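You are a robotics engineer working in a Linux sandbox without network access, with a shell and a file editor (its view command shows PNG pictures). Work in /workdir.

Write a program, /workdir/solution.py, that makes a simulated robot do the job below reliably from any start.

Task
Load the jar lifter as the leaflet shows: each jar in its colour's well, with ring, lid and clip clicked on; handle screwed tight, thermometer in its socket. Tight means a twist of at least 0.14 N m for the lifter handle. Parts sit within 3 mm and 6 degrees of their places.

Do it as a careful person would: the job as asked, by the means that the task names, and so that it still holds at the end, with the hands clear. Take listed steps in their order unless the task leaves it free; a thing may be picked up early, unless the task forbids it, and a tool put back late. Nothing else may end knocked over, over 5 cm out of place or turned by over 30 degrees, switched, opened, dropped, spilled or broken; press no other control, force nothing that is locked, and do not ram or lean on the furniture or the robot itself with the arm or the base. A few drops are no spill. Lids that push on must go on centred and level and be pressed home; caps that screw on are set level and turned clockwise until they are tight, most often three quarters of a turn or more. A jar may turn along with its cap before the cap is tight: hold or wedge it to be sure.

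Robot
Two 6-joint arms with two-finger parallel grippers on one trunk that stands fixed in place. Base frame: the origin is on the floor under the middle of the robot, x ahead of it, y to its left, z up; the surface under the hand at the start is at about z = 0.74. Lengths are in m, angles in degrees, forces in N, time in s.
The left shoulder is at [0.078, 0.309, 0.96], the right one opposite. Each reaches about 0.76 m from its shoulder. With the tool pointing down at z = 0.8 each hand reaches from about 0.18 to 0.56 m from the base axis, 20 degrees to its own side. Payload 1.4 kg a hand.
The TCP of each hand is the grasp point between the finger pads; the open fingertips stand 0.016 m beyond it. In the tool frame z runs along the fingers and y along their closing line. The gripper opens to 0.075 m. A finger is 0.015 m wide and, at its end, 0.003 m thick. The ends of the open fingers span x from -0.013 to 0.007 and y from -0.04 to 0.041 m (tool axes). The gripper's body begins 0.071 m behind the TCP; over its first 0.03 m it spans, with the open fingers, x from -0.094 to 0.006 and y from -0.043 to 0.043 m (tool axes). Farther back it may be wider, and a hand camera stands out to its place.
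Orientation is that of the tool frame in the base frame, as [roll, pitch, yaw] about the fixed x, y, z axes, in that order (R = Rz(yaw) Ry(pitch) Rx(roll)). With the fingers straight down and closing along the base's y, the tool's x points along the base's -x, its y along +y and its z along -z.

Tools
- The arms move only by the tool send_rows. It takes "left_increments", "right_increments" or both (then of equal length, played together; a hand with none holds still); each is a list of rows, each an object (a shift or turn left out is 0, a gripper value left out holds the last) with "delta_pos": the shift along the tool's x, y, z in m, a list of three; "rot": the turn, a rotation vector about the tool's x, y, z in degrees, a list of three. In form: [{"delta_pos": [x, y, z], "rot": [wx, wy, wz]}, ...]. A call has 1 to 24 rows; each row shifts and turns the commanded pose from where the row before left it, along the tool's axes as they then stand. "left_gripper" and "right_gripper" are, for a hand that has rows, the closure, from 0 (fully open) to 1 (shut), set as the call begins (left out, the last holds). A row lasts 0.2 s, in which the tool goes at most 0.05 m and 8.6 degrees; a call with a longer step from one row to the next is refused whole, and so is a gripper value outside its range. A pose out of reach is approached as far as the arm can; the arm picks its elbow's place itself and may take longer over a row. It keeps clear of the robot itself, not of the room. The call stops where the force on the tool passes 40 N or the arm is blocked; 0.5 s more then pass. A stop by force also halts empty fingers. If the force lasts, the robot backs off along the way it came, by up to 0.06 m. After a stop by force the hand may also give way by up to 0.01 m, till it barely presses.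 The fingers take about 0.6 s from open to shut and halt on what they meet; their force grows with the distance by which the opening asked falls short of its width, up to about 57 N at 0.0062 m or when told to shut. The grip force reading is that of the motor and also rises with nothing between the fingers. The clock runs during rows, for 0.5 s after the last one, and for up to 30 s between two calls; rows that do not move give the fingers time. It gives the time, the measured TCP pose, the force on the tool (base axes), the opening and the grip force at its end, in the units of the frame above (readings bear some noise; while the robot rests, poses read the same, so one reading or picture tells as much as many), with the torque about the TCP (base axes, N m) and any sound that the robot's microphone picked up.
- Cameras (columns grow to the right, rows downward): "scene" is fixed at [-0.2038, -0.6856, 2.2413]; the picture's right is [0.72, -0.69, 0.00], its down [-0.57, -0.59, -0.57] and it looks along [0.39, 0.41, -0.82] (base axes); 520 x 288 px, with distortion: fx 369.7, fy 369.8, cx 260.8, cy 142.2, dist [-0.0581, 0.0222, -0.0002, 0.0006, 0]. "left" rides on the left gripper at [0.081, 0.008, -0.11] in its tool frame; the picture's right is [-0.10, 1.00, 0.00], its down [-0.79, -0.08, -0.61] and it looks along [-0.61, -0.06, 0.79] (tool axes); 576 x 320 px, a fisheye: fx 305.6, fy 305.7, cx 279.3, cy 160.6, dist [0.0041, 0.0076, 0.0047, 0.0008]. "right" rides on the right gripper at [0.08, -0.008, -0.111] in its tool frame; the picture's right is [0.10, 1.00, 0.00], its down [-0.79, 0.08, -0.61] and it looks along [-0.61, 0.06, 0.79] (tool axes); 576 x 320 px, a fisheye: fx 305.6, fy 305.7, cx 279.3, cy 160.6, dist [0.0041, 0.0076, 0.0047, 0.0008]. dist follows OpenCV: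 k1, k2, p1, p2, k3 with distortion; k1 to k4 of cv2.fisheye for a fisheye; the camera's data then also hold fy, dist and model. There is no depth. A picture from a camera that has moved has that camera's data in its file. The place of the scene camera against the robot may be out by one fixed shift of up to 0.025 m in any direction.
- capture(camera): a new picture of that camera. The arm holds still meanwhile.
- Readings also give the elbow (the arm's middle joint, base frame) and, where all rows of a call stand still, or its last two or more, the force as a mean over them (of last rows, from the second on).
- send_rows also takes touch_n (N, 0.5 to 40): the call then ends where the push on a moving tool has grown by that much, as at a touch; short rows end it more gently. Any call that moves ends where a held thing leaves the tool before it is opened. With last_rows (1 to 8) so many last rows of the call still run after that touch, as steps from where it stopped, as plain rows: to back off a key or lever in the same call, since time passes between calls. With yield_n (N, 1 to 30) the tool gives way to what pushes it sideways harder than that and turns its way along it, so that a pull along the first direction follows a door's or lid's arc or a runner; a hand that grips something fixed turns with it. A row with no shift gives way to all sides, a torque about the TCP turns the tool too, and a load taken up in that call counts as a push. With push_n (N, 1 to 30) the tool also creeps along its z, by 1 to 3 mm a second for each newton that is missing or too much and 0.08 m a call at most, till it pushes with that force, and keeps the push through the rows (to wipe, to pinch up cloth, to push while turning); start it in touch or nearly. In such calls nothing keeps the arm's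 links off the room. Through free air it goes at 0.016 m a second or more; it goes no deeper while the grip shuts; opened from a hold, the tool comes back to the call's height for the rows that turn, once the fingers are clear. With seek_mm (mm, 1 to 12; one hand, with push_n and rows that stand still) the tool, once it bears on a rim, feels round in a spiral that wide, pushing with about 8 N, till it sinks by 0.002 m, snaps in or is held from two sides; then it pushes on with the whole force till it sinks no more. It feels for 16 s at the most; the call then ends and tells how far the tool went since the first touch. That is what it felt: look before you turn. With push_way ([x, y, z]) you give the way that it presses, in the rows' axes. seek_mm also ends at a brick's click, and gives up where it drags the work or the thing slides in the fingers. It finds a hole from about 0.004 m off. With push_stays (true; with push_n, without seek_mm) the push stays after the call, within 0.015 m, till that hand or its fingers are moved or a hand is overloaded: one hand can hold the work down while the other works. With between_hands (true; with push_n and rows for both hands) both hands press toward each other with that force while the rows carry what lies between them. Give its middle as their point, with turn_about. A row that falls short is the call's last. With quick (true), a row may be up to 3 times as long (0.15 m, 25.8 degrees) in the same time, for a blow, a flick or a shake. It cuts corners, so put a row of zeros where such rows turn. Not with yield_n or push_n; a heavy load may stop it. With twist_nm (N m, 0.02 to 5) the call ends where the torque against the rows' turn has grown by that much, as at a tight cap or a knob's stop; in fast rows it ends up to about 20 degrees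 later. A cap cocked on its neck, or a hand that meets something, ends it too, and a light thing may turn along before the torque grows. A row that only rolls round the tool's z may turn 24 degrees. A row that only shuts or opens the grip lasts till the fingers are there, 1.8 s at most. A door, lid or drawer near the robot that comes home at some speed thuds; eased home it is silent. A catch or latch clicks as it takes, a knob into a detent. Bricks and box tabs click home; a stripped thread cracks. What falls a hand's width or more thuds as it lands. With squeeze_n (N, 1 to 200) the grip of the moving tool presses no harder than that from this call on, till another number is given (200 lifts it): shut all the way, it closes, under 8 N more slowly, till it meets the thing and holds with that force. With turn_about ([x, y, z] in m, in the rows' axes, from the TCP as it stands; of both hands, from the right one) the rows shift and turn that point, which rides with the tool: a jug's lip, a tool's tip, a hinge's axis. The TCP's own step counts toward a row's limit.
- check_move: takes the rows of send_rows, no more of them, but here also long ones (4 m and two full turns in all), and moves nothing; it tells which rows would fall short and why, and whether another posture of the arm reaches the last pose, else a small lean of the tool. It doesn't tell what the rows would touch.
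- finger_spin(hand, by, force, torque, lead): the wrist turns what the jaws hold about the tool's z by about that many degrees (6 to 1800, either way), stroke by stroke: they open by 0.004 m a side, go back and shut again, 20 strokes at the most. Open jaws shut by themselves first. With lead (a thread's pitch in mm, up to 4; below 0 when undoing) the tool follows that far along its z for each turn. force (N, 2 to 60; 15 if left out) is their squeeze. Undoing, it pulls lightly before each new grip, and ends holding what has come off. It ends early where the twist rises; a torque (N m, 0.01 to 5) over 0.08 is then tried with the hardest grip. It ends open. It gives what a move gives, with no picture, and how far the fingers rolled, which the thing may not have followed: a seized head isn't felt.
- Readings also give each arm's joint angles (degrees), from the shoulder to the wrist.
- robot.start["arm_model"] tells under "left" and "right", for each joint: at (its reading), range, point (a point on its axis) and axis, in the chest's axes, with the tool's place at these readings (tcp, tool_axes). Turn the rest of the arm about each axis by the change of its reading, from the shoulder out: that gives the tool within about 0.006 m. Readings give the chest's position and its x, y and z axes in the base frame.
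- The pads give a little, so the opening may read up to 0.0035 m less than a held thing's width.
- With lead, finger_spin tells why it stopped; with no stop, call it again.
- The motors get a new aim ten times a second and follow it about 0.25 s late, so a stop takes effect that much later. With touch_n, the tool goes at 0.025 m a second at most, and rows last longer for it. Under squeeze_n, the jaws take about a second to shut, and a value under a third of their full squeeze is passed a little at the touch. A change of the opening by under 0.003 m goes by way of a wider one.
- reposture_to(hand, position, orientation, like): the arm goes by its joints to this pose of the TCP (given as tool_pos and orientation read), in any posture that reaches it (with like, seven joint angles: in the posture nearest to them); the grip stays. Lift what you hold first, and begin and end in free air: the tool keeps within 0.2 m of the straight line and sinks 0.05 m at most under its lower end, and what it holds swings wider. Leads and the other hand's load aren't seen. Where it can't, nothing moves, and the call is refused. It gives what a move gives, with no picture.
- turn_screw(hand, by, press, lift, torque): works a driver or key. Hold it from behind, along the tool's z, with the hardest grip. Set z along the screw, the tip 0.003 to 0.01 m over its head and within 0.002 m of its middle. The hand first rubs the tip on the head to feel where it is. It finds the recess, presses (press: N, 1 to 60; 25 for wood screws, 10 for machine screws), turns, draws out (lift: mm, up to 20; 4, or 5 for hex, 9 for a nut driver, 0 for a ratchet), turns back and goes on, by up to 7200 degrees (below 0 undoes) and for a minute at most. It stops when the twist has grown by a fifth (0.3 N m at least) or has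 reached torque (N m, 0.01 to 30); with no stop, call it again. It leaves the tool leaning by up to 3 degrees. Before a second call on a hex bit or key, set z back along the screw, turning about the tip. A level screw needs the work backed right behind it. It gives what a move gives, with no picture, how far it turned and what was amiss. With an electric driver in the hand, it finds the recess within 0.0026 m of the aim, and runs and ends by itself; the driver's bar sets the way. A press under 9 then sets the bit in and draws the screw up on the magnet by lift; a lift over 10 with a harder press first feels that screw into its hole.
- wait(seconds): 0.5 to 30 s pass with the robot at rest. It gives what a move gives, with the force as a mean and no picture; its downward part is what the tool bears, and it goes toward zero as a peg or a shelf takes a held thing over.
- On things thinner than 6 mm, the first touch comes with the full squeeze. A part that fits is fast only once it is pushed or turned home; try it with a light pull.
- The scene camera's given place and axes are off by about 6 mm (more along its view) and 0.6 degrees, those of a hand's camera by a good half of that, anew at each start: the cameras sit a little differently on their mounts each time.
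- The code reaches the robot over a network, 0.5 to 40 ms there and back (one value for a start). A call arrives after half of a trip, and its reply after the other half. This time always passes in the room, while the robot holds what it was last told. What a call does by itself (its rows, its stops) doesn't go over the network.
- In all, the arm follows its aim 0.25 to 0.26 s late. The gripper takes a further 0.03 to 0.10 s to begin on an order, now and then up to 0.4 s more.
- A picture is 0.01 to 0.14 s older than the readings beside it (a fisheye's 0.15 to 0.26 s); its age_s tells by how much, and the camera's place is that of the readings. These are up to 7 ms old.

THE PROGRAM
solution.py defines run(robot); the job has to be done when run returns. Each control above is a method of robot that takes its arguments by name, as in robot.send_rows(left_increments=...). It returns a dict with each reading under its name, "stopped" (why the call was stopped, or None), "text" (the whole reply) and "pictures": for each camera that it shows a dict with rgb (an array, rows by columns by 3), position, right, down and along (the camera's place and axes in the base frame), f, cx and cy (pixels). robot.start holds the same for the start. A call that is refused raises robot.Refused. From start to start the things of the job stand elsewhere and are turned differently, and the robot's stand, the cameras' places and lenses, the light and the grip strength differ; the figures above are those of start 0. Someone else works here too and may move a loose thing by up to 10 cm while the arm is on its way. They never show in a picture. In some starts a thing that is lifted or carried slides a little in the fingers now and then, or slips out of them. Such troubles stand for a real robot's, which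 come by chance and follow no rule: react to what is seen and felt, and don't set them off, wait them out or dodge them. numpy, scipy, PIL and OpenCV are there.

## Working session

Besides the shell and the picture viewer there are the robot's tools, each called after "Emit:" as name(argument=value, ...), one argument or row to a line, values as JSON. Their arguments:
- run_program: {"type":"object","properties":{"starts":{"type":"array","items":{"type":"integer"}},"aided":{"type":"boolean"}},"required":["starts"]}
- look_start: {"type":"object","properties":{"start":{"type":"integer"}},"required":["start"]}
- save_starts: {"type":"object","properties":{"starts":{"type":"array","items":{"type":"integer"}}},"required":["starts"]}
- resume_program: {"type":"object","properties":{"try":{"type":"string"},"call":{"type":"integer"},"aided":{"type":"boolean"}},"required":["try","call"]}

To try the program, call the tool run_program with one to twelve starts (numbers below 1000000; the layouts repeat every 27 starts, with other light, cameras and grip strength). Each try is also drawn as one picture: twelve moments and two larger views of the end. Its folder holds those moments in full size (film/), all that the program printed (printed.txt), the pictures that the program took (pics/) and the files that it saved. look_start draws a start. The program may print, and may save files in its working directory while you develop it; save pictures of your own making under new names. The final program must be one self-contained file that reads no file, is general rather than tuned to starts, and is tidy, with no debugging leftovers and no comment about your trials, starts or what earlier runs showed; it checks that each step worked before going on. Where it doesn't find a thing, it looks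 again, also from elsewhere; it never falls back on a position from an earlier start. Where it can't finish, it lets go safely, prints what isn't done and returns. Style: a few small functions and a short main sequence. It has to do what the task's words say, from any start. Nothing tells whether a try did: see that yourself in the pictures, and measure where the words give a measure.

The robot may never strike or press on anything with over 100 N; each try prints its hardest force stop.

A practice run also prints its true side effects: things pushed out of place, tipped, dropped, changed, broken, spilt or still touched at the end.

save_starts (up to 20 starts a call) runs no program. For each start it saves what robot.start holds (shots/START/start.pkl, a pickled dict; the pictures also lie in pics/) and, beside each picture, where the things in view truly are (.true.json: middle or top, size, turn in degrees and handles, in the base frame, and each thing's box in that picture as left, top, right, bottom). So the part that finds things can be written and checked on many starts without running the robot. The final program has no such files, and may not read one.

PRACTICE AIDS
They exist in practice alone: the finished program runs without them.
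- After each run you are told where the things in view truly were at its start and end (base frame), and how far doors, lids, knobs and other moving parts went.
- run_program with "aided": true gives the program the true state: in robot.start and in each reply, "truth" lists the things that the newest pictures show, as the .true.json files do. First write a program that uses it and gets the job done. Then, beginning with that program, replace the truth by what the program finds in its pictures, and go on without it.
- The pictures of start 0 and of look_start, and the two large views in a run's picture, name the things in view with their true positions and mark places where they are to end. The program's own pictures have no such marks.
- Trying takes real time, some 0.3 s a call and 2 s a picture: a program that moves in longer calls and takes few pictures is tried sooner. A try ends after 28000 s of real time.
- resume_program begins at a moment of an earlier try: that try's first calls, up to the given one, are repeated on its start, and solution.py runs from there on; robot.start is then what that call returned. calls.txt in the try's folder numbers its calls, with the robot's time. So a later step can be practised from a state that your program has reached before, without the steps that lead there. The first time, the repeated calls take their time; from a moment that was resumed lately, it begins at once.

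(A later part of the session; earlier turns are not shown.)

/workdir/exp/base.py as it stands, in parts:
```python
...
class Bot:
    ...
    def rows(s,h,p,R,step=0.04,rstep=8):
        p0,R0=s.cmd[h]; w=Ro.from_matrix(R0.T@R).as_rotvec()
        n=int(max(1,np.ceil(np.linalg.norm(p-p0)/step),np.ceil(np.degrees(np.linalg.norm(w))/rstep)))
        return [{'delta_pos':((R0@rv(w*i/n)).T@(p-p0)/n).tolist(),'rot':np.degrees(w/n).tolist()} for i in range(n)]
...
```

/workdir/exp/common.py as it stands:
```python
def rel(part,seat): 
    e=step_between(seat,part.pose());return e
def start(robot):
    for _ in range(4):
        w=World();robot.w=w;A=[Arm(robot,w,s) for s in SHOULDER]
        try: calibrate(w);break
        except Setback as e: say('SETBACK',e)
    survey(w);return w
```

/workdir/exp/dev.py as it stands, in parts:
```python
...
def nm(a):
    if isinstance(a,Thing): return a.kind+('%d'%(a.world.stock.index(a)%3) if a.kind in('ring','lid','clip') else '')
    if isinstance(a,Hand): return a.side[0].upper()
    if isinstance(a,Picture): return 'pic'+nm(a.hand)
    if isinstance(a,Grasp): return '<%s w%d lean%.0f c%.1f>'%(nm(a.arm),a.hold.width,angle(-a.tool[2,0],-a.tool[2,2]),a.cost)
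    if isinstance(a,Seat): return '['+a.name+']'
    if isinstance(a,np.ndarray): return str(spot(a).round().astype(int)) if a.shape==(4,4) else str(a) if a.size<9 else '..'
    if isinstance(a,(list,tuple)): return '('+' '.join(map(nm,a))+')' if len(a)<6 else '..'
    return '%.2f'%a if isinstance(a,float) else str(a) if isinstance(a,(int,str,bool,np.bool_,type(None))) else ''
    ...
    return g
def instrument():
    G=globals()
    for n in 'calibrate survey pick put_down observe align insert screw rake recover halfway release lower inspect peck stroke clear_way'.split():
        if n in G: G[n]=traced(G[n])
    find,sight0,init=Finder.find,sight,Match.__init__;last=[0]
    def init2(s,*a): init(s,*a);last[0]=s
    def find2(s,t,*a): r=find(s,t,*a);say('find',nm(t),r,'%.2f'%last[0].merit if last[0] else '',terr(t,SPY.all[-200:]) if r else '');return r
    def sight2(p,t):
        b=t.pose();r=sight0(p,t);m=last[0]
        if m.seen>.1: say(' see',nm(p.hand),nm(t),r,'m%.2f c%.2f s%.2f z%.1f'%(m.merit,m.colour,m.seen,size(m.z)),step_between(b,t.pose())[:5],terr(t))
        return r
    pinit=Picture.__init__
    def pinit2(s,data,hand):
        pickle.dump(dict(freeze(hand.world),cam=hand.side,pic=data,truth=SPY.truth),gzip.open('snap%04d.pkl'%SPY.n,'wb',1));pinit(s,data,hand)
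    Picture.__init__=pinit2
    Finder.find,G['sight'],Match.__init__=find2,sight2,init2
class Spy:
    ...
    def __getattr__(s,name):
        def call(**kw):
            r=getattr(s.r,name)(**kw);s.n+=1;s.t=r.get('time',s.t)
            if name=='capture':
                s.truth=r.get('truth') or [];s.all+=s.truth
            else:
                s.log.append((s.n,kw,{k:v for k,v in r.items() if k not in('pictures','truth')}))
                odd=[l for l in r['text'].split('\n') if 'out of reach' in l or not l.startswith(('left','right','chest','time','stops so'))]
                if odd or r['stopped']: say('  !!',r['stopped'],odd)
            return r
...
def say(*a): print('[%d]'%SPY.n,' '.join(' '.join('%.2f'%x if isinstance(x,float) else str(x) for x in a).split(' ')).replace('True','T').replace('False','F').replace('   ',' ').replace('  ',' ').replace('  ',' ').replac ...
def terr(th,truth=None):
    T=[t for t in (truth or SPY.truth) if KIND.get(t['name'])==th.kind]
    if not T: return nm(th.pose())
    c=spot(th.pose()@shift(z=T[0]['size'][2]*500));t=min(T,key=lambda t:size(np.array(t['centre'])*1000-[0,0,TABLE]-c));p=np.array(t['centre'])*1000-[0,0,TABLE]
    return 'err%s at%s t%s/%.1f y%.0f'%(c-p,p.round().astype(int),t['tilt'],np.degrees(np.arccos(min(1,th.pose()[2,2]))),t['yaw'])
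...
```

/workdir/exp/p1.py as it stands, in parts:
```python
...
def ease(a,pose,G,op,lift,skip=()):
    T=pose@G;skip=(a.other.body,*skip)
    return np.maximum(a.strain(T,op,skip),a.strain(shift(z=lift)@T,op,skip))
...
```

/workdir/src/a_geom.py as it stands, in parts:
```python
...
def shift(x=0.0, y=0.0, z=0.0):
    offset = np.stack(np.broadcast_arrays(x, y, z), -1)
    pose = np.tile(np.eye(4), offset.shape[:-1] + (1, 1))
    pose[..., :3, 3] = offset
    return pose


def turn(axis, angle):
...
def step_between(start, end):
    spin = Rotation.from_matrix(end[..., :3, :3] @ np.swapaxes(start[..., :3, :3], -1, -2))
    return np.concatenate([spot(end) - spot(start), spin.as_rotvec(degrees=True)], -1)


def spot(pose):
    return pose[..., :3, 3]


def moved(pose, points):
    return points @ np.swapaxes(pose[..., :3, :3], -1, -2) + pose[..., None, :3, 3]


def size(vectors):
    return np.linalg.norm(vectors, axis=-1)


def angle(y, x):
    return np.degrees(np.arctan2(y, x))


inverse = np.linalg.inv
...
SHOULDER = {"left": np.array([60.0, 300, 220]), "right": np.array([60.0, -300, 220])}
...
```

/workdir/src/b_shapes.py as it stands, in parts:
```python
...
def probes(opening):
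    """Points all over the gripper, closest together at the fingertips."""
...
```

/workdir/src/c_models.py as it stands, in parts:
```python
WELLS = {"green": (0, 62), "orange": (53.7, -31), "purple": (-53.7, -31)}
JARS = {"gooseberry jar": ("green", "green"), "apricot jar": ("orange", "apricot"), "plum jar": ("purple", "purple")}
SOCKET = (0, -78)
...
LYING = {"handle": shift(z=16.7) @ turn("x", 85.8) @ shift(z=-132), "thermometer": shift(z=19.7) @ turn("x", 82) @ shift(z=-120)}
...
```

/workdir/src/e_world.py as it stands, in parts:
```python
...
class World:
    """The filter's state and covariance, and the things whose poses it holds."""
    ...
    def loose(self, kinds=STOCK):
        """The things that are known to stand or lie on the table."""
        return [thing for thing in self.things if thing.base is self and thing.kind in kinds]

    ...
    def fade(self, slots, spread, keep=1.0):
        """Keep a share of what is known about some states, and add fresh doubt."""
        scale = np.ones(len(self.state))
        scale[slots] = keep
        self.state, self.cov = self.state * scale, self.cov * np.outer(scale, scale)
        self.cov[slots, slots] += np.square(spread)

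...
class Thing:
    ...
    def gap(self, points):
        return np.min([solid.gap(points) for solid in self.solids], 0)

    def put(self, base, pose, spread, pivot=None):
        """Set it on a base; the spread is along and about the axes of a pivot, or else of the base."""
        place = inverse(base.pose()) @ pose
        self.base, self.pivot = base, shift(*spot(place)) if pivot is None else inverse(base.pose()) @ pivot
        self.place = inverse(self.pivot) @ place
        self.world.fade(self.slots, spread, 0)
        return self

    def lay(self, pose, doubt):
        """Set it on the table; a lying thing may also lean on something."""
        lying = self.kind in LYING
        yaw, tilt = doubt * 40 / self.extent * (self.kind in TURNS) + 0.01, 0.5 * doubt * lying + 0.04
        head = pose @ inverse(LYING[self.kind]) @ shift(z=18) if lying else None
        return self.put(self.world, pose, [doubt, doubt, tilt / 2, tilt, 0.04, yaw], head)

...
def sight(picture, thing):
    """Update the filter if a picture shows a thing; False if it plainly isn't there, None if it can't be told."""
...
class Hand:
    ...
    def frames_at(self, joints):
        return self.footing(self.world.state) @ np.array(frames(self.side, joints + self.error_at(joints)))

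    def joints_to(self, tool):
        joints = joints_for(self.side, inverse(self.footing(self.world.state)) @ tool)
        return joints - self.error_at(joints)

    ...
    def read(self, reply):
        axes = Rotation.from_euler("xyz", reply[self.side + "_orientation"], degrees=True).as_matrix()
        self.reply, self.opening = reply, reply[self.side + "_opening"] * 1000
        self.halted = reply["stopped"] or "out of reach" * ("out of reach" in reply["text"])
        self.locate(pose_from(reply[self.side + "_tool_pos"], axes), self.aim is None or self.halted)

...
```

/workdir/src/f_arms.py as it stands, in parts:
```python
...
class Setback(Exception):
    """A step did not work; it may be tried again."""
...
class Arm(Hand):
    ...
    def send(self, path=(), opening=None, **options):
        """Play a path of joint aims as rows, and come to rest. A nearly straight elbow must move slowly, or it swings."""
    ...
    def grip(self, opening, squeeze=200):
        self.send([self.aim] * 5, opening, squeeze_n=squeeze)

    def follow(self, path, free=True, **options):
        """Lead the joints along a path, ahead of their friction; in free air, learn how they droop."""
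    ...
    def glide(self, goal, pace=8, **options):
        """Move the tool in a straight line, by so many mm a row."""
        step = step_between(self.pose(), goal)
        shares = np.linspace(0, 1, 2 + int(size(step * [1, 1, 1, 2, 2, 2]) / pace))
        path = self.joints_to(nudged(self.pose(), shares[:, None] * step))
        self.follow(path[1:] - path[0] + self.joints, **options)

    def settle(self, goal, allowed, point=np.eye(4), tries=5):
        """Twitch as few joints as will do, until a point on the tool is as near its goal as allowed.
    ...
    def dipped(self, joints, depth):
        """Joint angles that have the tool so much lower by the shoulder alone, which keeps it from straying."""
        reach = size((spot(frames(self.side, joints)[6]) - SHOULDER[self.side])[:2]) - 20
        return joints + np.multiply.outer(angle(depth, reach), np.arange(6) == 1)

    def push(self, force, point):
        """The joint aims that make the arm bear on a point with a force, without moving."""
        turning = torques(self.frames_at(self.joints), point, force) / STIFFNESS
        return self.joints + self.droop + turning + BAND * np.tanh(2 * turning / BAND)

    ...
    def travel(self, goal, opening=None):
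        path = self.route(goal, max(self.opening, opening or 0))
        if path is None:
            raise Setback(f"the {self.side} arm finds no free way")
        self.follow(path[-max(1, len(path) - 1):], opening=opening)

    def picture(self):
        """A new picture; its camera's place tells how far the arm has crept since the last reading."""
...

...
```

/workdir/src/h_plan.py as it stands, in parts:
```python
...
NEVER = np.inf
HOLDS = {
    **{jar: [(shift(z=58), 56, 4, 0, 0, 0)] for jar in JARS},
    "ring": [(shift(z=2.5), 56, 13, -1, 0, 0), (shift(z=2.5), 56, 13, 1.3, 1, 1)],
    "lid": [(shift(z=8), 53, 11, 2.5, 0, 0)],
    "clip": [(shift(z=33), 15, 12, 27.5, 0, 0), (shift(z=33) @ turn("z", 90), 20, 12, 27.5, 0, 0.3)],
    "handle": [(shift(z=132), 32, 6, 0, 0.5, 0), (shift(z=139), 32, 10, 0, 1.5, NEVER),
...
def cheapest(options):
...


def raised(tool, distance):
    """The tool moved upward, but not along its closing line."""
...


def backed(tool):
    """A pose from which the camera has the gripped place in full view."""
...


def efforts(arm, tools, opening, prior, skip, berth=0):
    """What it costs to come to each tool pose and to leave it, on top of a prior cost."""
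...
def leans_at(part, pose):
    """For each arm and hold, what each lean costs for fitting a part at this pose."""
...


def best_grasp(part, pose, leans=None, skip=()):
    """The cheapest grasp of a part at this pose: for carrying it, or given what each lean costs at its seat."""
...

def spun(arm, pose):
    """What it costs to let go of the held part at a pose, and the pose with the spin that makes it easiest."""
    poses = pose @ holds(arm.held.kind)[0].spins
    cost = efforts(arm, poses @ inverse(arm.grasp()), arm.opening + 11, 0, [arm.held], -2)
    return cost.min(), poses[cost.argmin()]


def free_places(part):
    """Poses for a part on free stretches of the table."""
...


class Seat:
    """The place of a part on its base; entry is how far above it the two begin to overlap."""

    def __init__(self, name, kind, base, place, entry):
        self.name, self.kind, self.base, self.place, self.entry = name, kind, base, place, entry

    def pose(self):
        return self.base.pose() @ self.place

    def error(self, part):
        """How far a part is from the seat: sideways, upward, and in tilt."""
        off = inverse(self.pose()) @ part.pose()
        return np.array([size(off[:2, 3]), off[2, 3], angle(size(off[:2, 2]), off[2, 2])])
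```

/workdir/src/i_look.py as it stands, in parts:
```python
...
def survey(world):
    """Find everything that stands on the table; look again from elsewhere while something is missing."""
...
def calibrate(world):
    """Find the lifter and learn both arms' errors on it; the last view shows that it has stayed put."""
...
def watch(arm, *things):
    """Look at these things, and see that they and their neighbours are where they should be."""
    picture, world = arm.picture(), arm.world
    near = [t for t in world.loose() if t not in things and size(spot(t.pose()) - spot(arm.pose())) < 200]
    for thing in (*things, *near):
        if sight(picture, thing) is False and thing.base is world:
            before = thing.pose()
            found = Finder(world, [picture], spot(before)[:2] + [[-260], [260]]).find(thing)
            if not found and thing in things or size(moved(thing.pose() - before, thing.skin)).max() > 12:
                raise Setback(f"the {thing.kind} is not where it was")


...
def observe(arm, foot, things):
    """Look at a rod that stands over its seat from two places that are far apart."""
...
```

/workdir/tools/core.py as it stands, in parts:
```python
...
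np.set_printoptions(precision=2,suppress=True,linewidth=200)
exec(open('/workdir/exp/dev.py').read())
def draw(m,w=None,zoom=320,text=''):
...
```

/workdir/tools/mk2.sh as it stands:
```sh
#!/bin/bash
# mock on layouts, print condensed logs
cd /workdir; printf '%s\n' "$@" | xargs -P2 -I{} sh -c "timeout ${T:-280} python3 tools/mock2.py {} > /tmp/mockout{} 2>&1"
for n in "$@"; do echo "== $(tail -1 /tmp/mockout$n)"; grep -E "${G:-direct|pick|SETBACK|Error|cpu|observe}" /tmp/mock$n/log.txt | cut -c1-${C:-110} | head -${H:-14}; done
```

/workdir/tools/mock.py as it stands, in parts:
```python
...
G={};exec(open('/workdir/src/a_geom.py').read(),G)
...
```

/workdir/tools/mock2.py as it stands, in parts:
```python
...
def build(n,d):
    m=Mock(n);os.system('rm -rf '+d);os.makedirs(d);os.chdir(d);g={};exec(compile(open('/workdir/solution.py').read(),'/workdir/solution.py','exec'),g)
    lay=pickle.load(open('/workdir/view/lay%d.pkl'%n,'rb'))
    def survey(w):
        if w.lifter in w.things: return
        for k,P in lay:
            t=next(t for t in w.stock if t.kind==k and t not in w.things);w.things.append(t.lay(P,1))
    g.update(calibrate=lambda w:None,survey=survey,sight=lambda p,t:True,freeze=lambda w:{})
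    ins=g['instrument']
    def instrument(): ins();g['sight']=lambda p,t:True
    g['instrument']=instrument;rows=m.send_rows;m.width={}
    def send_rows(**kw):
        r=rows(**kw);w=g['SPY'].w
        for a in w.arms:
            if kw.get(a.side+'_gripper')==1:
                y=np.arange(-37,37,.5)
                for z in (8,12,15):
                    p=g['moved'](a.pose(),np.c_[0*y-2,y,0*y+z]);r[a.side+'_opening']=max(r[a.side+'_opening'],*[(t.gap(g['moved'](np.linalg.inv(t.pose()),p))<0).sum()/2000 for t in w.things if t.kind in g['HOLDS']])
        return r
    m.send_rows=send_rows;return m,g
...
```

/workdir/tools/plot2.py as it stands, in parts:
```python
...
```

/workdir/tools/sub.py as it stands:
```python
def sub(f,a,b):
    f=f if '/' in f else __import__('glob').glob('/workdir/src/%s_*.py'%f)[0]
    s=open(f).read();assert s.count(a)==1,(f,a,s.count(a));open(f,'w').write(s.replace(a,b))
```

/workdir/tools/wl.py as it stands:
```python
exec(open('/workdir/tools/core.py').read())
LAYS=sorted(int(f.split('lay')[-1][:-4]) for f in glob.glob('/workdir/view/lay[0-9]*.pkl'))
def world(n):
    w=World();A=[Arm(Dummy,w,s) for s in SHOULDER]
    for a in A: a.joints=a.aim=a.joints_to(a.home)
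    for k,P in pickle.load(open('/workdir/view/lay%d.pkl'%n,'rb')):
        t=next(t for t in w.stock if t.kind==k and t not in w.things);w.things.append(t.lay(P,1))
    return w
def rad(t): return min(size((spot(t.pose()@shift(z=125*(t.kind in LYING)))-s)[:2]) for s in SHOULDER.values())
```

```bash
cd /workdir && python3 - <<'EOF'
exec(open('/workdir/tools/sub.py').read())
s=open('src/h_plan.py').read()
s=s[:s.index('class Seat:')]+'''# The height of each part's seat on its base, how far above it the two begin to overlap, and the push (N) that seats it.
FITS = {"handle": (25.2, 10, 0), **{jar: (12, 16, 3) for jar in JARS}, "ring": (72, 11, 4), "lid": (76, 7, 12),
        "clip": (68, 23, 20), "thermometer": (12, 30, 5)}


class Seat:
    """The place of a part on the lifter or on a jar."""

    def __init__(self, kind, base, at=(0, 0)):
        height, self.entry, self.push = FITS[kind]
        self.kind, self.base, self.place = kind, base, shift(*at, height)
        self.part, self.done, self.detours = None, False, 0

    def pose(self):
        return self.base.pose() @ self.place

    def tool(self, arm, height):
        """The tool pose that has the held part so high over the seat."""
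        return self.pose() @ shift(z=height) @ inverse(arm.grasp())

    def height(self, part):
        return (inverse(self.pose()) @ part.pose())[2, 3]

    def holds(self, part):
        off = inverse(self.pose()) @ part.pose()
        return size(off[:3, 3]) < 2.8 and angle(size(off[:2, 2]), off[2, 2]) < 5.5


def seats_in_order(world):
    """The leaflet's steps; of the three wells, the farthest comes first."""
    lifter, wells = world.lifter, {jar: WELLS[JARS[jar.kind][0]] for jar in world.stock if jar.kind in JARS}
    jars = sorted(wells, key=lambda jar: -(lifter.pose() @ shift(*wells[jar]))[0, 3])
    return [Seat("handle", lifter), *(Seat(jar.kind, lifter, wells[jar]) for jar in jars),
            *(Seat(kind, jar) for kind in ("ring", "lid", "clip") for jar in jars), Seat("thermometer", lifter, SOCKET)]
'''
open('src/h_plan.py','w').write(s)

open('src/j_skills.py','w').write('''

# ------------------------------------------------------------------------------------- handling


def pick(part, grasp, chances=0):
    """Take a part up; chances is how often the arm may try to fit it by this grasp."""
    arm, width = grasp.arm, grasp.hold.width
    arm.other.travel(arm.other.home)
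    arm.travel(backed(part.pose() @ grasp.tool), grasp.hold.opening)
    watch(arm, part)
    arm.glide(raised(part.pose() @ grasp.tool, 20 if part.extent < 55 or width < 30 else 33))
    watch(arm, part)
    arm.glide(part.pose() @ grasp.tool, 4)
    for n in range(3):
        twitched = arm.settle(part.pose() @ grasp.tool, [1.3, 1.3, 0.8, 2, 2, 3], tries=4)
        if n and not twitched:
            break
        arm.look(part)
    arm.grip(0, 20 if part.kind == "ring" else 200)
    if abs(arm.opening + 1 - width) > 3.5:
        arm.grip(max(arm.opening, width))
        raise Setback(f"the fingers missed the {part.kind}")
    centring = arm.pose() @ shift(y=-(inverse(arm.pose()) @ part.pose() @ grasp.tool)[1, 3]) @ inverse(arm.pose())
    arm.held, arm.chances = part.put(arm, centring @ part.pose(), [1.5, 0.4, 1.5, 1.5, 3, 1.5], arm.pose()), chances
    arm.glide(shift(z=45) @ arm.pose(), 5)
    watch(arm)


def let_go(arm):
    arm.send([arm.joints + arm.droop])
    arm.grip(min(75, arm.opening + 11))


def release(arm, pose, spread):
    """Let go of the held part, which should then rest at this pose, and draw back; True if it is seen there."""
    part, arm.held = arm.held.put(arm.world, pose, spread), None
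    let_go(arm)
    arm.glide(raised(arm.pose(), 30), 5)
    seen = arm.look(arm.world.lifter, part)[1]
    arm.glide(arm.pose() @ shift(z=-45))
    return arm.look(arm.world.lifter, part)[1] or seen


def put_down(arm, leans=None):
    """Set the held part on the table, where it is easy to take up again at these leans."""
    part = arm.held
    places = (place for place in map(functools.partial(spun, arm), free_places(part)) if place[0] < 4)
    options = [(cost / 3 + min(9, best_grasp(part, pose, leans).cost if leans else 0), pose)
               for cost, pose in itertools.islice(places, 40)]
    if not options:
        raise Setback(f"there is no place to put the {part.kind}")
    pose = cheapest(options)[1]
    arm.other.travel(arm.other.home)
    arm.travel(shift(z=35) @ pose @ inverse(arm.grasp()))
    watch(arm)
    arm.glide(shift(z=-1) @ pose @ inverse(arm.grasp()), 3, free=False)
    release(arm, shift(*spot(part.pose() - pose)[:2]) @ pose, [3, 3, 0.1, 0.1, 0.1, 0.1])
    watch(arm, part.lay(part.pose(), 5))


def rake(part):
    raise Setback(f"the {part.kind} is out of reach")


def uncover(part):
    """Make room for a grasp: take up the part that is most in its way, or else draw the part nearer."""
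    others = [thing for thing in part.world.loose(HOLDS) if thing is not part]
    grasp = best_grasp(part, part.pose(), skip=others)
    if grasp.cost == NEVER:
        return rake(part)
    hand = moved(part.pose() @ grasp.tool, probes(grasp.hold.opening))
    for other in sorted(others, key=lambda thing: thing.gap(moved(inverse(thing.pose()), hand)).min())[:3]:
        grasp = best_grasp(other, other.pose())
        if grasp.cost < NEVER:
            return pick(other, grasp)
    raise Setback(f"the {part.kind} is hemmed in")


def take_up(world, seat):
    """Take up a part for a seat: by a grasp that can fit it if there is a good one, or else to set it down better."""
    parts = world.loose([seat.kind])
    parts = [part for part in parts if size(spot(part.pose() - seat.pose())) < 40] or parts
    if not parts:
        raise Setback(f"no {seat.kind} is to be seen")
    leans = leans_at(parts[0], seat.pose())
    least = min(costs.min() for costs in leans.values())
    if least == NEVER:
        raise Setback(f"the seat of the {seat.kind} is out of reach")
    for prior, limit, chances in ((leans, least + 1.5 + seat.detours, 2), (None, NEVER, 0)):
        grasp, part = min(((best_grasp(part, part.pose(), prior), part) for part in parts), key=lambda pair: pair[0].cost)
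        if grasp.cost < limit:
            seat.detours += not chances
            return pick(part, grasp, chances)
    uncover(parts[0])
''')

open('src/k_fit.py','w').write('''

# -------------------------------------------------------------------------------------- fitting

TIGHT = 0.2  # N m as read; this leaves room for the joints' friction


def aim(arm, seat, offset, look):
    """Bring the held part to where a dip of the shoulder takes it onto its seat."""
    for _ in range(3):
        look()
        hover = arm.frames_at(arm.dipped(arm.joints_to(shift(*offset) @ seat.tool(arm, seat.entry)), -4))[6]
        if not arm.settle(hover, [0.7, 0.7, 2.5, 1.8, 1.8, 3 if seat.kind == "clip" else 15], arm.grasp(), 4):
            return


def catch_thread(arm, seat, look):
    """Turn the handle on its stud; True if it then withstands a light pull."""
    start = seat.place
    for turned in (20, 40, 60):
        seat.place = start @ turn("z", -turned)
        arm.glide(seat.tool(arm, 2), 4, free=False)
    arm.glide(seat.tool(arm, seat.entry + 4), 1.5, free=False)
    seat.place = start
    look()
    return seat.height(arm.held) < seat.entry - 1.5


def press_home(arm, seat, look):
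    """Lower the held part and press on it; True if it is down, and if a clip has clicked."""
    arm.heard = ""
    arm.glide(seat.tool(arm, -3), 1.5, free=False)
    for force in np.linspace(0, seat.push, 2 + seat.push // 6)[1:]:
        if "snap" not in arm.heard:
            arm.send(np.linspace(arm.aim, arm.push([0, 0, -force], spot(arm.held.pose())), 4)[1:])
    return "snap" in arm.heard or seat.kind != "clip" and seat.height(arm.held) < 3


def insert(arm, seat):
    """Feel for the seat in ever wider dips, and leave the held part in it. The other hand watches a rod's foot."""
    part, arm.chances = arm.held, arm.chances - 1
    things = [*dict.fromkeys([arm.world.lifter, seat.base]), part]
    eyes = [arm, arm.other][:1 + (part.kind in LYING)]

    def look():
        for eye in eyes:
            eye.look(*things)

    cost, pose = spun(arm, seat.pose(), 10 * (part.kind == "handle"))
    if cost == NEVER:
        raise Setback(f"the {part.kind} can't be fitted as it is held")
    seat.place = inverse(seat.base.pose()) @ pose
    arm.other.travel(arm.other.home)
    arm.travel(seat.tool(arm, seat.entry + 25))
    watch(arm, *things[:-1])
    arm.glide(seat.tool(arm, seat.entry + 7), 4)
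    if part.kind in LYING:
        observe(arm.other, spot(seat.pose() @ shift(z=seat.entry)), things)
    for n in range(12 if part.kind in LYING else 6):
        aim(arm, seat, spot(turn("z", 137.5 * n) @ shift(0.55 * np.sqrt(n))), look)
        arm.follow(arm.dipped(arm.joints, np.linspace(2, seat.height(part) - seat.entry + 7, 6)), free=False)
        if part.kind in LYING:
            arm.other.look(*things)
        finish = catch_thread if part.kind == "handle" else press_home
        if seat.height(part) < seat.entry - 2.5 and finish(arm, seat, look):
            break
        arm.glide(shift(z=seat.entry + 6 - seat.height(part)) @ arm.pose(), 2)
    else:
        raise Setback(f"the {part.kind} won't go into its seat")
    seat.part = part if part.kind in ("handle", "clip") else None
    seen = release(arm, seat.pose() @ shift(z=4 * (part.kind == "handle")), [1.5, 1.5, 2.5, 4, 4, 0.01])
    if not (seat.part or seen and seat.holds(part)):
        raise Setback(f"the {part.kind} doesn't sit right")
    seat.part = part


def stroke(arm, handle, tool, span):
    """Turn the handle clockwise, with a grip that slips before the lifter turns; True if it is tight."""
    arm.glide(handle.pose() @ tool, 10)
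    watch(arm, handle.base, handle)
    arm.settle(handle.pose() @ tool, [1, 1, 2, 2, 2, 5], tries=3)
    arm.grip(0, 12)
    twists = [0]
    for turned in range(18, span + 1, 18):
        if min(twists[-2:]) < TIGHT:
            arm.glide(handle.pose() @ turn("z", -turned) @ tool, free=False)
            twists.append(arm.reply[arm.side + "_torque"][2])
    let_go(arm)
    return min(twists[-2:]) >= TIGHT


def tighten(world, seat):
    """Screw the handle down, in the longest strokes that an arm makes with ease."""
    handle, hold, options = seat.part, holds("handle")[0], []
    for arm in world.arms:
        costs = efforts(arm, handle.pose() @ hold.tools, hold.opening, hold.fitting, [handle])
        for steps in (21, 18, 12, 9):
            cost = swept(costs, steps)
            options.append((cost.min() + 20 / steps, arm, hold.tools.reshape(-1, 4, 4)[cost.argmin()], 6 * steps))
    cost, arm, tool, span = cheapest(options)
    if cost == NEVER:
        raise Setback("the handle is out of reach")
    arm.other.travel(arm.other.home)
    arm.travel(raised(handle.pose() @ tool, 35), hold.opening)
    watch(arm, world.lifter, handle)
    if not any(stroke(arm, handle, tool, span) and seat.holds(handle) for _ in range(2700 // span)):
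        raise Setback("the handle doesn't get tight")
    arm.glide(raised(arm.pose(), 35), 5)
''')

open('src/l_job.py','w').write('''

# -------------------------------------------------------------------------------------- the job


def advance(world, seat):
    """Take the next step toward filling a seat."""
    arm = next((arm for arm in world.arms if arm.held), None)
    if seat.part:
        rise = np.clip(seat.height(seat.part), 0, 5) * (seat.kind == "handle")
        seat.part.put(seat.base, seat.pose() @ shift(z=rise), [0.6, 0.6, 0.1 + rise, 0.1, 0.1, 0.01])
        if seat.kind == "handle":
            tighten(world, seat)
        seat.done = True
    elif arm and arm.chances:
        insert(arm, seat)
    elif arm:
        put_down(arm, leans_at(arm.held, seat.pose()) if arm.held.kind == seat.kind else None)
    else:
        take_up(world, seat)


def withdraw(arm):
    """Take a hand clear of the work; it keeps a part that it still holds."""
    if arm.held:
        part, arm.held = arm.held, None
        arm.send([arm.joints + arm.droop] * 8)
        if arm.opening > 1.5:
            arm.held = part
        else:
            part.lay(shift(*spot(part.pose())[:2]) @ LYING.get(part.kind, np.eye(4)), 5)
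    else:
        let_go(arm)
    arm.glide(shift(z=35) @ arm.pose(), 4, free=False)
    arm.travel(arm.home)


def recover(world):
    for arm in sorted(world.arms, key=lambda arm: bool(arm.held)):
        withdraw(arm)
    if not any(arm.held for arm in world.arms):
        survey(world)


def fill(world, seat):
    """Work on a seat until it is done, starting afresh after each setback; False if it can't be done."""
    setbacks, shaken = 0, False
    for _ in range(40):
        try:
            if shaken:
                recover(world)
            shaken = False
            advance(world, seat)
        except Setback as setback:
            print("Setback:", setback)
            setbacks, shaken = setbacks + 1, True
        if seat.done or setbacks > 8:
            break
    return seat.done


def get_bearings(robot):
    """A world with both arms calibrated and the things found."""
    for _ in range(5):
        world = World()
        for side in SHOULDER:
            Arm(robot, world, side)
        try:
            calibrate(world)
            survey(world)
            break
        except Setback as setback:
            print("Setback:", setback)
    return world


def clear_away(world):
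    """Set down what is still held, and take both hands away."""
    for arm in world.arms * 2:
        try:
            if arm.held:
                put_down(arm)
            withdraw(arm)
        except Setback as setback:
            print("Setback:", setback)


def run(robot):
    world = get_bearings(robot)
    seats = seats_in_order(world)
    for seat in seats:
        if not fill(world, seat):
            break
    clear_away(world)
    undone = [f"{seat.kind} on the {seat.base.kind}" for seat in seats if not seat.done]
    print("Not done: " + ", ".join(undone) if undone else "The lifter is loaded.")
''')
sub('h','''def spun(arm, pose):
    """What it costs to let go of the held part at a pose, and the pose with the spin that makes it easiest."""
    poses = pose @ holds(arm.held.kind)[0].spins
    cost = efforts(arm, poses @ inverse(arm.grasp()), arm.opening + 11, 0, [arm.held], -2)
''','''def swept(costs, steps):
    """For each spin, the highest cost on a clockwise turn of so many steps from it."""
    return np.max([np.roll(costs, n, 0) for n in range(steps + 1)], 0)


def spun(arm, pose, steps=0):
    """What it costs to let go of the held part at a pose, and the pose with the spin that makes it easiest."""
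    poses = pose @ holds(arm.held.kind)[0].spins
    cost = swept(efforts(arm, poses @ inverse(arm.grasp()), arm.opening + 11, 0, [arm.held], -2), steps)
''')
sub('i','''    picture, world = arm.picture(), arm.world
    near =''','''    picture, world = arm.picture(), arm.world
    for slide in (1, 5) if arm.held else ():
        world.fade(arm.held.slots, slide * np.array([1, 0.1, 1, 0.3, 2, 0.3]))
        if sight(picture, arm.held):
            break
    near =''')
EOF
grep -n "robot.start" src/*.py; sed -n 1,12p exp/dev.py | cut -c1-120 >/dev/null
```

```text
src/f_arms.py:38:        self.read(robot.start)
```

```bash
cd /workdir && python3 - <<'EOF'
exec(open('/workdir/tools/sub.py').read())
s=open('src/l_job.py').read();a=s.index('def get_bearings');b=s.index('def clear_away')
s=s[:a]+'''def get_bearings(world):
    """Calibrate the arms and find the things, beginning anew if the lifter is moved meanwhile."""
    prior = world.state, world.cov, list(world.things)
    for _ in range(5):
        try:
            calibrate(world)
            survey(world)
            return True
        except Setback as setback:
            print("Setback:", setback)
            world.state, world.cov, world.things[:] = prior
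    return False


'''+s[b:s.index('def run(')]+'''def run(robot):
    world = World()
    for side in SHOULDER:
        Arm(robot, world, side)
    going = get_bearings(world)
    seats = seats_in_order(world)
    for seat in seats:
        going = going and fill(world, seat)
    clear_away(world)
    undone = [f"{seat.kind} on the {seat.base.kind}" for seat in seats if not seat.done]
    print("Not done: " + ", ".join(undone) if undone else "The lifter is loaded.")
'''
open('src/l_job.py','w').write(s)
D='/workdir/exp/dev.py'
sub(D,"def run(robot):\n","main=run\ndef run(robot):\n")
sub(D,"'calibrate survey pick put_down observe align insert screw rake recover halfway release lower inspect peck stroke clear_way'","'calibrate survey pick put_down observe insert catch_thread press_home tighten rake uncover recover release fill clear_away review'")
sub(D,"'['+a.name+']'","'['+a.kind+'/'+a.base.kind[:4]+']'")
sub(D,"    find,sight0,init=","""    winit=World.__init__
    def winit2(s): winit(s);SPY.w=s
    World.__init__=winit2
    def after(name,f):
        g=G[name]
        def h(*a,**k):
            n=len(SPY.log);r=g(*a,**k);f(r,SPY.log[n:],*a);return r
        G[name]=h
    off=lambda seat,p:step_between(seat.pose(),p.pose())
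    F=lambda a,r:np.array(r.get(a.side+'_mean force',r[a.side+'_force']))
    after('aim',lambda r,L,a,seat,o,*_:say('AIM',o[:2],off(seat,a.held),'calls',len(L)))
    for n in('press_home','catch_thread'): after(n,lambda r,L,a,seat,*_:say('HOME',r,off(seat,a.held),'Fz',np.array([F(a,l[2])[2] for l in L]),a.heard))
    after('insert',lambda r,L,a,seat:say('SEATED',nm(seat),off(seat,seat.part)))
    after('stroke',lambda r,L,a,h,*_:say('STROKE',r,[round(100*l[2][a.side+'_torque'][2]) for l in L if l[2][a.side+'_opening']<.034],F(a,L[-3][2]),spot(inverse(h.base.pose())@h.pose()),terr(h),terr(h.base).split('at')[-1]))
    find,sight0,init=""")
sub(D,"'time','stops so'))","'time','stops so','stopped'))")
sub(D,"say('  !!',r['stopped'],odd)","say('  !!',(r['stopped'] or '')[:90],odd)")
M='/workdir/tools/mock2.py'
sub(M,"def instrument(): ins();g['sight']=lambda p,t:True","""def instrument():
        ins();g['sight']=lambda p,t:True;ct=g['catch_thread'];g['catch_thread']=lambda *a:ct(*a) or True;g['Seat'].holds=lambda s,p:True;g['Arm'].look=lambda s,*t:[True]*len(t);g['watch']=lambda *a:None""")
sub(M,"r=rows(**kw);w=g['SPY'].w","r=rows(**kw);w=g['SPY'].w;r['heard']='snap';r['left_torque']=r['right_torque']=[0,0,.3]")
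EOF
echo > exp/none.py; echo > exp/common.py; ./mk exp/none.py; time G='fill|pick|SETBACK|Error|cpu|put_down|rake|line' H=70 tools/mk2.sh 11 7
```

```text
== mock 11 381 1060.0999999999995
[0] > fill [handle/lift]
[0] > pick handle <L w24 lean0 c1.6> 0
[9] > put_down L 
[20] > pick handle <L w32 lean49 c1.1> 2
[61] < fill T
[61] > fill [gooseberry jar/lift]
[61] > pick gooseberry jar <L w56 lean60 c2.0> 2
[81] < fill T
[81] > fill [apricot jar/lift]
[81] > pick apricot jar <L w56 lean-10 c0.3> 2
[102] < fill T
[102] > fill [plum jar/lift]
[102] > pick plum jar <L w56 lean-5 c0.1> 2
[125] < fill T
[125] > fill [ring/goos]
[125] > pick ring1 <R w56 lean25 c0.4> 2
[146] < fill T
[146] > fill [ring/apri]
[146] > pick ring0 <R w56 lean-5 c0.1> 2
[167] < fill T
[167] > fill [ring/plum]
[167] > pick ring2 <R w56 lean-10 c0.4> 2
[188] < fill T
[188] > fill [lid/goos]
[188] > pick lid1 <R w53 lean25 c0.6> 2
[208] < fill T
[208] > fill [lid/apri]
[208] > pick lid0 <R w53 lean0 c0.4> 2
[227] < fill T
[227] > fill [lid/plum]
[227] > pick lid2 <R w53 lean35 c0.9> 2
[248] < fill T
[248] > fill [clip/goos]
[248] > pick clip2 <L w20 lean25 c0.9> 2
[276] < fill T
[276] > fill [clip/apri]
[276] > pick clip1 <L w15 lean30 c0.5> 2
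[297] < fill T
[297] > fill [clip/plum]
[297] > pick clip0 <L w15 lean40 c0.9> 2
[320] < fill T
[320] > fill [thermometer/lift]
[320] > pick thermometer <R w38 lean-77 c0.1> 0
[328] > put_down R 
[335] > pick thermometer <R w38 lean42 c0.8> 2
[361] < fill T
[381] cpu 90.31
== mock 7 390 1027.2
[0] > fill [handle/lift]
[0] > pick handle <R w14 lean-91 c0.5> 0
[8] > put_down R 
[16] > pick handle <R w32 lean49 c1.1> 2
[60] < fill T
[60] > fill [gooseberry jar/lift]
[60] > pick gooseberry jar <L w56 lean5 c0.1> 2
[83] < fill T
[83] > fill [plum jar/lift]
[83] > pick plum jar <L w56 lean30 c0.4> 2
[104] < fill T
[104] > fill [apricot jar/lift]
[104] > pick apricot jar <L w56 lean0 c0.0> 2
[124] < fill T
[124] > fill [ring/goos]
[124] > pick ring1 <R w56 lean10 c0.1> 2
[144] < fill T
[144] > fill [ring/plum]
[144] > pick ring0 <R w56 lean10 c0.1> 2
[167] < fill T
[167] > fill [ring/apri]
[167] > pick ring2 <R w56 lean20 c0.2> 2
[188] < fill T
[188] > fill [lid/goos]
[188] > pick lid2 <R w53 lean10 c0.4> 2
[207] < fill T
[207] > fill [lid/plum]
[207] > pick lid1 <R w53 lean10 c0.4> 2
[228] < fill T
[228] > fill [lid/apri]
[228] > pick lid0 <L w53 lean15 c0.5> 2
[255] < fill T
[255] > fill [clip/goos]
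[255] > pick clip0 <L w15 lean-10 c0.3> 2
[285] < fill T
[285] > fill [clip/plum]
[285] > pick clip1 <L w15 lean15 c0.2> 2
[305] < fill T
[305] > fill [clip/apri]
[305] > pick clip2 <L w15 lean5 c0.2> 2
[327] < fill T
[327] > fill [thermometer/lift]
[327] > pick thermometer <R w38 lean-42 c0.1> 0
[336] > put_down R 
[343] > pick thermometer <R w38 lean42 c0.8> 2
[372] < fill T
[390] cpu 105.04
real	1m47.809s
user	3m13.241s
sys	0m2.462s
```

```bash
cd /workdir && cp solution.py /tmp/sol_mock.py && sed -i "s#open('/workdir/solution.py').read(),'/workdir/solution.py'#open(os.environ.get('SOL','/workdir/solution.py')).read(),os.environ.get('SOL','/workdir/solution.py')#" tools/mock2.py && (SOL=/tmp/sol_mock.py T=500 nohup tools/mk2.sh $(seq 0 26) > /tmp/mockall.txt 2>&1 &)
```

```text
(no output)
```

Emit:
run_program(
  starts=[7,11,1,23],
  aided=true,
)

```text
start 7: the program ran to its end; ended at 2731 s after 1381 calls; force stops 0; side effects: none; picture: runs/023_start7/film.png
truly, at the start (base frame, m): jar lifter middle [0.346, 0.025, 0.761], turned -102.0 degrees; bottled plum jar middle [0.628, 0.139, 0.781], turned 142.0 degrees; rubber ring middle [0.383, -0.217, 0.762], turned -94.0 degrees; bottling lid middle [0.523, -0.403, 0.747], turned -167.0 degrees; bottled apricot jar middle [0.337, 0.199, 0.781], turned -91.0 degrees; rubber ring middle [0.377, -0.303, 0.762], turned -94.0 degrees; bottling lid middle [0.525, 0.054, 0.747], turned 135.0 degrees; bottled gooseberry jar middle [0.322, 0.284, 0.781], turned -75.0 degrees; rubber ring middle [0.37, -0.389, 0.762], turned -94.0 degrees; bottling lid middle [0.399, -0.514, 0.747], turned 86.0 degrees; bottling thermometer middle [0.666, -0.169, 0.752], turned -105.0 degrees; spring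 clip middle [0.369, 0.381, 0.759], turned 176.0 degrees; spring clip middle [0.516, 0.212, 0.759], turned 129.0 degrees; spring clip middle [0.444, 0.335, 0.759], turned -66.0 degrees; lifter handle middle [0.596, -0.428, 0.752], turned -2.0 degrees; ring board middle [0.377, -0.303, 0.752], turned -94.0 degrees
truly, at the end (base frame, m): jar lifter middle [0.344, 0.022, 0.761], turned -105.0 degrees; bottled plum jar middle [0.327, 0.081, 0.793], turned 70.0 degrees; rubber ring middle [0.404, 0.006, 0.826], turned -61.0 degrees; bottling lid middle [0.327, 0.081, 0.835], turned -79.0 degrees; bottled apricot jar middle [0.3, -0.022, 0.793], turned 129.0 degrees; rubber ring middle [0.326, 0.081, 0.826], turned -24.0 degrees; bottling lid middle [0.3, -0.021, 0.835], turned 48.0 degrees; bottled gooseberry jar middle [0.404, 0.006, 0.793], turned -97.0 degrees; rubber ring middle [0.3, -0.022, 0.826], turned -6.0 degrees; bottling lid middle [0.403, 0.006, 0.835], turned 149.0 degrees; bottling thermometer middle [0.268, 0.043, 0.815], turned 154.0 degrees; spring clip middle [0.404, 0.006, 0.839], turned 160.0 degrees; spring clip middle [0.327, 0.081, 0.839], turned 111.0 degrees; spring clip middle [0.3, -0.022, 0.839], turned -140.0 degrees; lifter handle middle [0.344, 0.022, 0.839], turned 166.0 degrees; ring board middle [0.377, -0.303, 0.752], turned -95.0 degrees
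Setback: the right arm was stopped: out of reach
Setback: the handle doesn't get tight
Setback: the left arm was stopped: out of reach
Setback: the left arm was stopped: out of reach
The lifter is loaded.

start 11: the program ran to its end; ended at 4653 s after 2221 calls; force stops 0; side effects: none; picture: runs/023_start11/film.png
truly, at the start (base frame, m): jar lifter middle [0.463, -0.008, 0.761], turned -90.0 degrees; bottled plum jar middle [0.52, 0.386, 0.781], turned 37.0 degrees; rubber ring middle [0.321, -0.178, 0.762], turned -80.0 degrees; bottling lid middle [0.574, -0.376, 0.747], turned 110.0 degrees; bottled apricot jar middle [0.503, 0.229, 0.781], turned -156.0 degrees; rubber ring middle [0.337, -0.263, 0.762], turned -80.0 degrees; bottling lid middle [0.663, -0.32, 0.747], turned -8.0 degrees; bottled gooseberry jar middle [0.613, 0.186, 0.781], turned -1.0 degrees; rubber ring middle [0.352, -0.347, 0.762], turned -80.0 degrees; bottling lid middle [0.486, -0.436, 0.747], turned 75.0 degrees; bottling thermometer middle [0.51, -0.226, 0.752], turned -136.0 degrees; spring clip middle [0.668, 0.113, 0.759], turned -41.0 degrees; spring clip middle [0.392, 0.151, 0.759], turned -29.0 degrees; spring clip middle [0.65, 0.298, 0.759], turned 7.0 degrees; lifter handle middle [0.656, -0.003, 0.752], turned 156.0 degrees; ring board middle [0.337, -0.263, 0.752], turned -80.0 degrees
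truly, at the end (base frame, m): jar lifter middle [0.462, -0.097, 0.761], turned -96.0 degrees; bottled plum jar middle [0.437, -0.039, 0.793], turned 31.0 degrees; rubber ring middle [0.437, -0.039, 0.826], turned -95.0 degrees; bottling lid middle [0.436, -0.039, 0.835], turned -158.0 degrees; bottled apricot jar middle [0.427, -0.147, 0.793], turned -103.0 degrees; rubber ring middle [0.427, -0.148, 0.826], turned -128.0 degrees; bottling lid middle [0.427, -0.148, 0.835], turned 43.0 degrees; bottled gooseberry jar middle [0.524, -0.103, 0.793], turned -85.0 degrees; rubber ring middle [0.524, -0.103, 0.826], turned 11.0 degrees; bottling lid middle [0.524, -0.103, 0.835], turned 149.0 degrees; bottling thermometer middle [0.364, -0.112, 0.758], turned -70.0 degrees; spring clip middle [0.427, -0.147, 0.839], turned -126.0 degrees; spring clip middle [0.524, -0.103, 0.839], turned -82.0 degrees; spring clip middle [0.437, -0.039, 0.839], turned -144.0 degrees; lifter handle middle [0.462, -0.097, 0.839], turned 151.0 degrees; ring board middle [0.336, -0.263, 0.752], turned -79.0 degrees
Setback: the handle doesn't get tight
Setback: the plum jar doesn't sit right
Setback: the thermometer slipped out
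Setback: the thermometer doesn't sit right
Setback: the thermometer doesn't sit right
Setback: no thermometer is to be seen
Setback: no thermometer is to be seen
Setback: no thermometer is to be seen
Setback: no thermometer is to be seen
Setback: the thermometer is out of reach
Setback: no thermometer is to be seen
Not done: thermometer on the lifter

start 1: the program ran to its end; ended at 2064 s after 944 calls; force stops 0; side effects: jar ring2 is still touched; picture: runs/023_start1/film.png
truly, at the start (base frame, m): jar lifter middle [0.556, -0.007, 0.761], turned -89.0 degrees; bottled plum jar middle [0.508, 0.175, 0.781], turned -108.0 degrees; rubber ring middle [0.424, -0.17, 0.762], turned -89.0 degrees; bottling lid middle [0.215, -0.184, 0.747], turned 131.0 degrees; bottled apricot jar middle [0.395, 0.272, 0.781], turned 90.0 degrees; rubber ring middle [0.425, -0.256, 0.762], turned -89.0 degrees; bottling lid middle [0.34, -0.013, 0.747], turned -89.0 degrees; bottled gooseberry jar middle [0.51, 0.362, 0.781], turned 163.0 degrees; rubber ring middle [0.426, -0.342, 0.762], turned -89.0 degrees; bottling lid middle [0.611, -0.355, 0.747], turned -54.0 degrees; bottling thermometer middle [0.519, -0.181, 0.752], turned 33.0 degrees; spring clip middle [0.503, 0.263, 0.759], turned 14.0 degrees; spring clip middle [0.359, 0.105, 0.759], turned 137.0 degrees; spring clip middle [0.61, 0.221, 0.759], turned 117.0 degrees; lifter handle middle [0.67, 0.145, 0.752], turned 165.0 degrees; ring board middle [0.425, -0.256, 0.752], turned -89.0 degrees
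truly, at the end (base frame, m): jar lifter middle [0.506, 0.042, 0.761], turned -84.0 degrees; bottled plum jar middle [0.47, 0.091, 0.793], turned -114.0 degrees; rubber ring middle [0.569, 0.049, 0.831], turned -36.0 degrees; bottling lid middle [0.215, -0.184, 0.747], turned 131.0 degrees; bottled apricot jar middle [0.481, -0.015, 0.793], turned -139.0 degrees; rubber ring middle [0.425, -0.256, 0.762], turned -90.0 degrees; bottling lid middle [0.34, -0.013, 0.747], turned -89.0 degrees; bottled gooseberry jar middle [0.567, 0.049, 0.793], turned 101.0 degrees; rubber ring middle [0.213, -0.501, 0.985], turned 137.0 degrees; bottling lid middle [0.611, -0.355, 0.747], turned -54.0 degrees; bottling thermometer middle [0.519, -0.181, 0.752], turned 33.0 degrees; spring clip middle [0.503, 0.263, 0.759], turned 14.0 degrees; spring clip middle [0.359, 0.105, 0.759], turned 137.0 degrees; spring clip middle [0.61, 0.221, 0.759], turned 117.0 degrees; lifter handle middle [0.506, 0.042, 0.839], turned 150.0 degrees; ring board middle [0.425, -0.256, 0.752], turned -90.0 degrees
Setback: the lifter is not where it was
Setback: the handle doesn't get tight
Setback: the left arm was stopped: stopped in row 4 (left hand): the held thing left the tool; the commanded pose is now the measured one
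Setback: there is no place to put the ring
Setback: there is no place to put the ring
Setback: there is no place to put the ring
Setback: there is no place to put the ring
Setback: there is no place to put the ring
Setback: there is no place to put the ring
Setback: there is no place to put the ring
Setback: there is no place to put the ring
Setback: there is no place to put the ring
Setback: there is no place to put the ring
Not done: ring on the gooseberry jar, ring on the apricot jar, ring on the plum jar, lid on the gooseberry jar, lid on the apricot jar, lid on the plum jar, clip on the gooseberry jar, clip on the apricot jar, clip on the plum jar, thermometer on the lifter

start 23: the program ran to its end; ended at 1073 s after 403 calls; force stops 0; side effects: none; picture: runs/023_start23/film.png
truly, at the start (base frame, m): jar lifter middle [0.504, 0.099, 0.761], turned -88.0 degrees; bottled plum jar middle [0.604, 0.277, 0.781], turned -151.0 degrees; rubber ring middle [0.485, -0.069, 0.762], turned -90.0 degrees; bottling lid middle [0.569, -0.058, 0.747], turned -94.0 degrees; bottled apricot jar middle [0.731, 0.459, 0.781], turned -3.0 degrees; rubber ring middle [0.485, -0.155, 0.762], turned -90.0 degrees; bottling lid middle [0.447, -0.329, 0.747], turned 94.0 degrees; bottled gooseberry jar middle [0.632, 0.41, 0.781], turned -121.0 degrees; rubber ring middle [0.485, -0.241, 0.762], turned -90.0 degrees; bottling lid middle [0.699, -0.304, 0.747], turned 88.0 degrees; bottling thermometer middle [0.272, -0.099, 0.752], turned 31.0 degrees; spring clip middle [0.496, 0.3, 0.759], turned -115.0 degrees; spring clip middle [0.32, 0.306, 0.759], turned -99.0 degrees; spring clip middle [0.469, 0.48, 0.759], turned 27.0 degrees; lifter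 handle middle [0.701, 0.141, 0.752], turned -32.0 degrees; ring board middle [0.485, -0.155, 0.752], turned -90.0 degrees
truly, at the end (base frame, m): jar lifter middle [0.504, 0.099, 0.761], turned -88.0 degrees; bottled plum jar middle [0.604, 0.277, 0.781], turned -151.0 degrees; rubber ring middle [0.485, -0.069, 0.762], turned -90.0 degrees; bottling lid middle [0.569, -0.058, 0.747], turned -94.0 degrees; bottled apricot jar middle [0.731, 0.459, 0.781], turned -3.0 degrees; rubber ring middle [0.485, -0.155, 0.762], turned -90.0 degrees; bottling lid middle [0.447, -0.329, 0.747], turned 94.0 degrees; bottled gooseberry jar middle [0.632, 0.41, 0.781], turned -121.0 degrees; rubber ring middle [0.485, -0.241, 0.762], turned -90.0 degrees; bottling lid middle [0.699, -0.304, 0.747], turned 88.0 degrees; bottling thermometer middle [0.272, -0.099, 0.752], turned 31.0 degrees; spring clip middle [0.496, 0.3, 0.759], turned -115.0 degrees; spring clip middle [0.32, 0.306, 0.759], turned -99.0 degrees; spring clip middle [0.469, 0.48, 0.759], turned 27.0 degrees; lifter handle middle [0.759, 0.107, 0.752], turned 164.0 degrees
Setback: the handle slipped out
Setback: the handle is out of reach
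Setback: the handle is out of reach
Setback: the handle is out of reach
Setback: the handle is out of reach
Setback: the handle is out of reach
Setback: the handle is out of reach
Setback: the handle is out of reach
Setback: the handle is out of reach
Not done: handle on the lifter, gooseberry jar on the lifter, apricot jar on the lifter, plum jar on the lifter, ring on the gooseberry jar, ring on the apricot jar, ring on the plum jar, lid on the gooseberry jar, lid on the apricot jar, lid on the plum jar, clip on the gooseberry jar, clip on the apricot jar, clip on the plum jar, thermometer on the lifter
```

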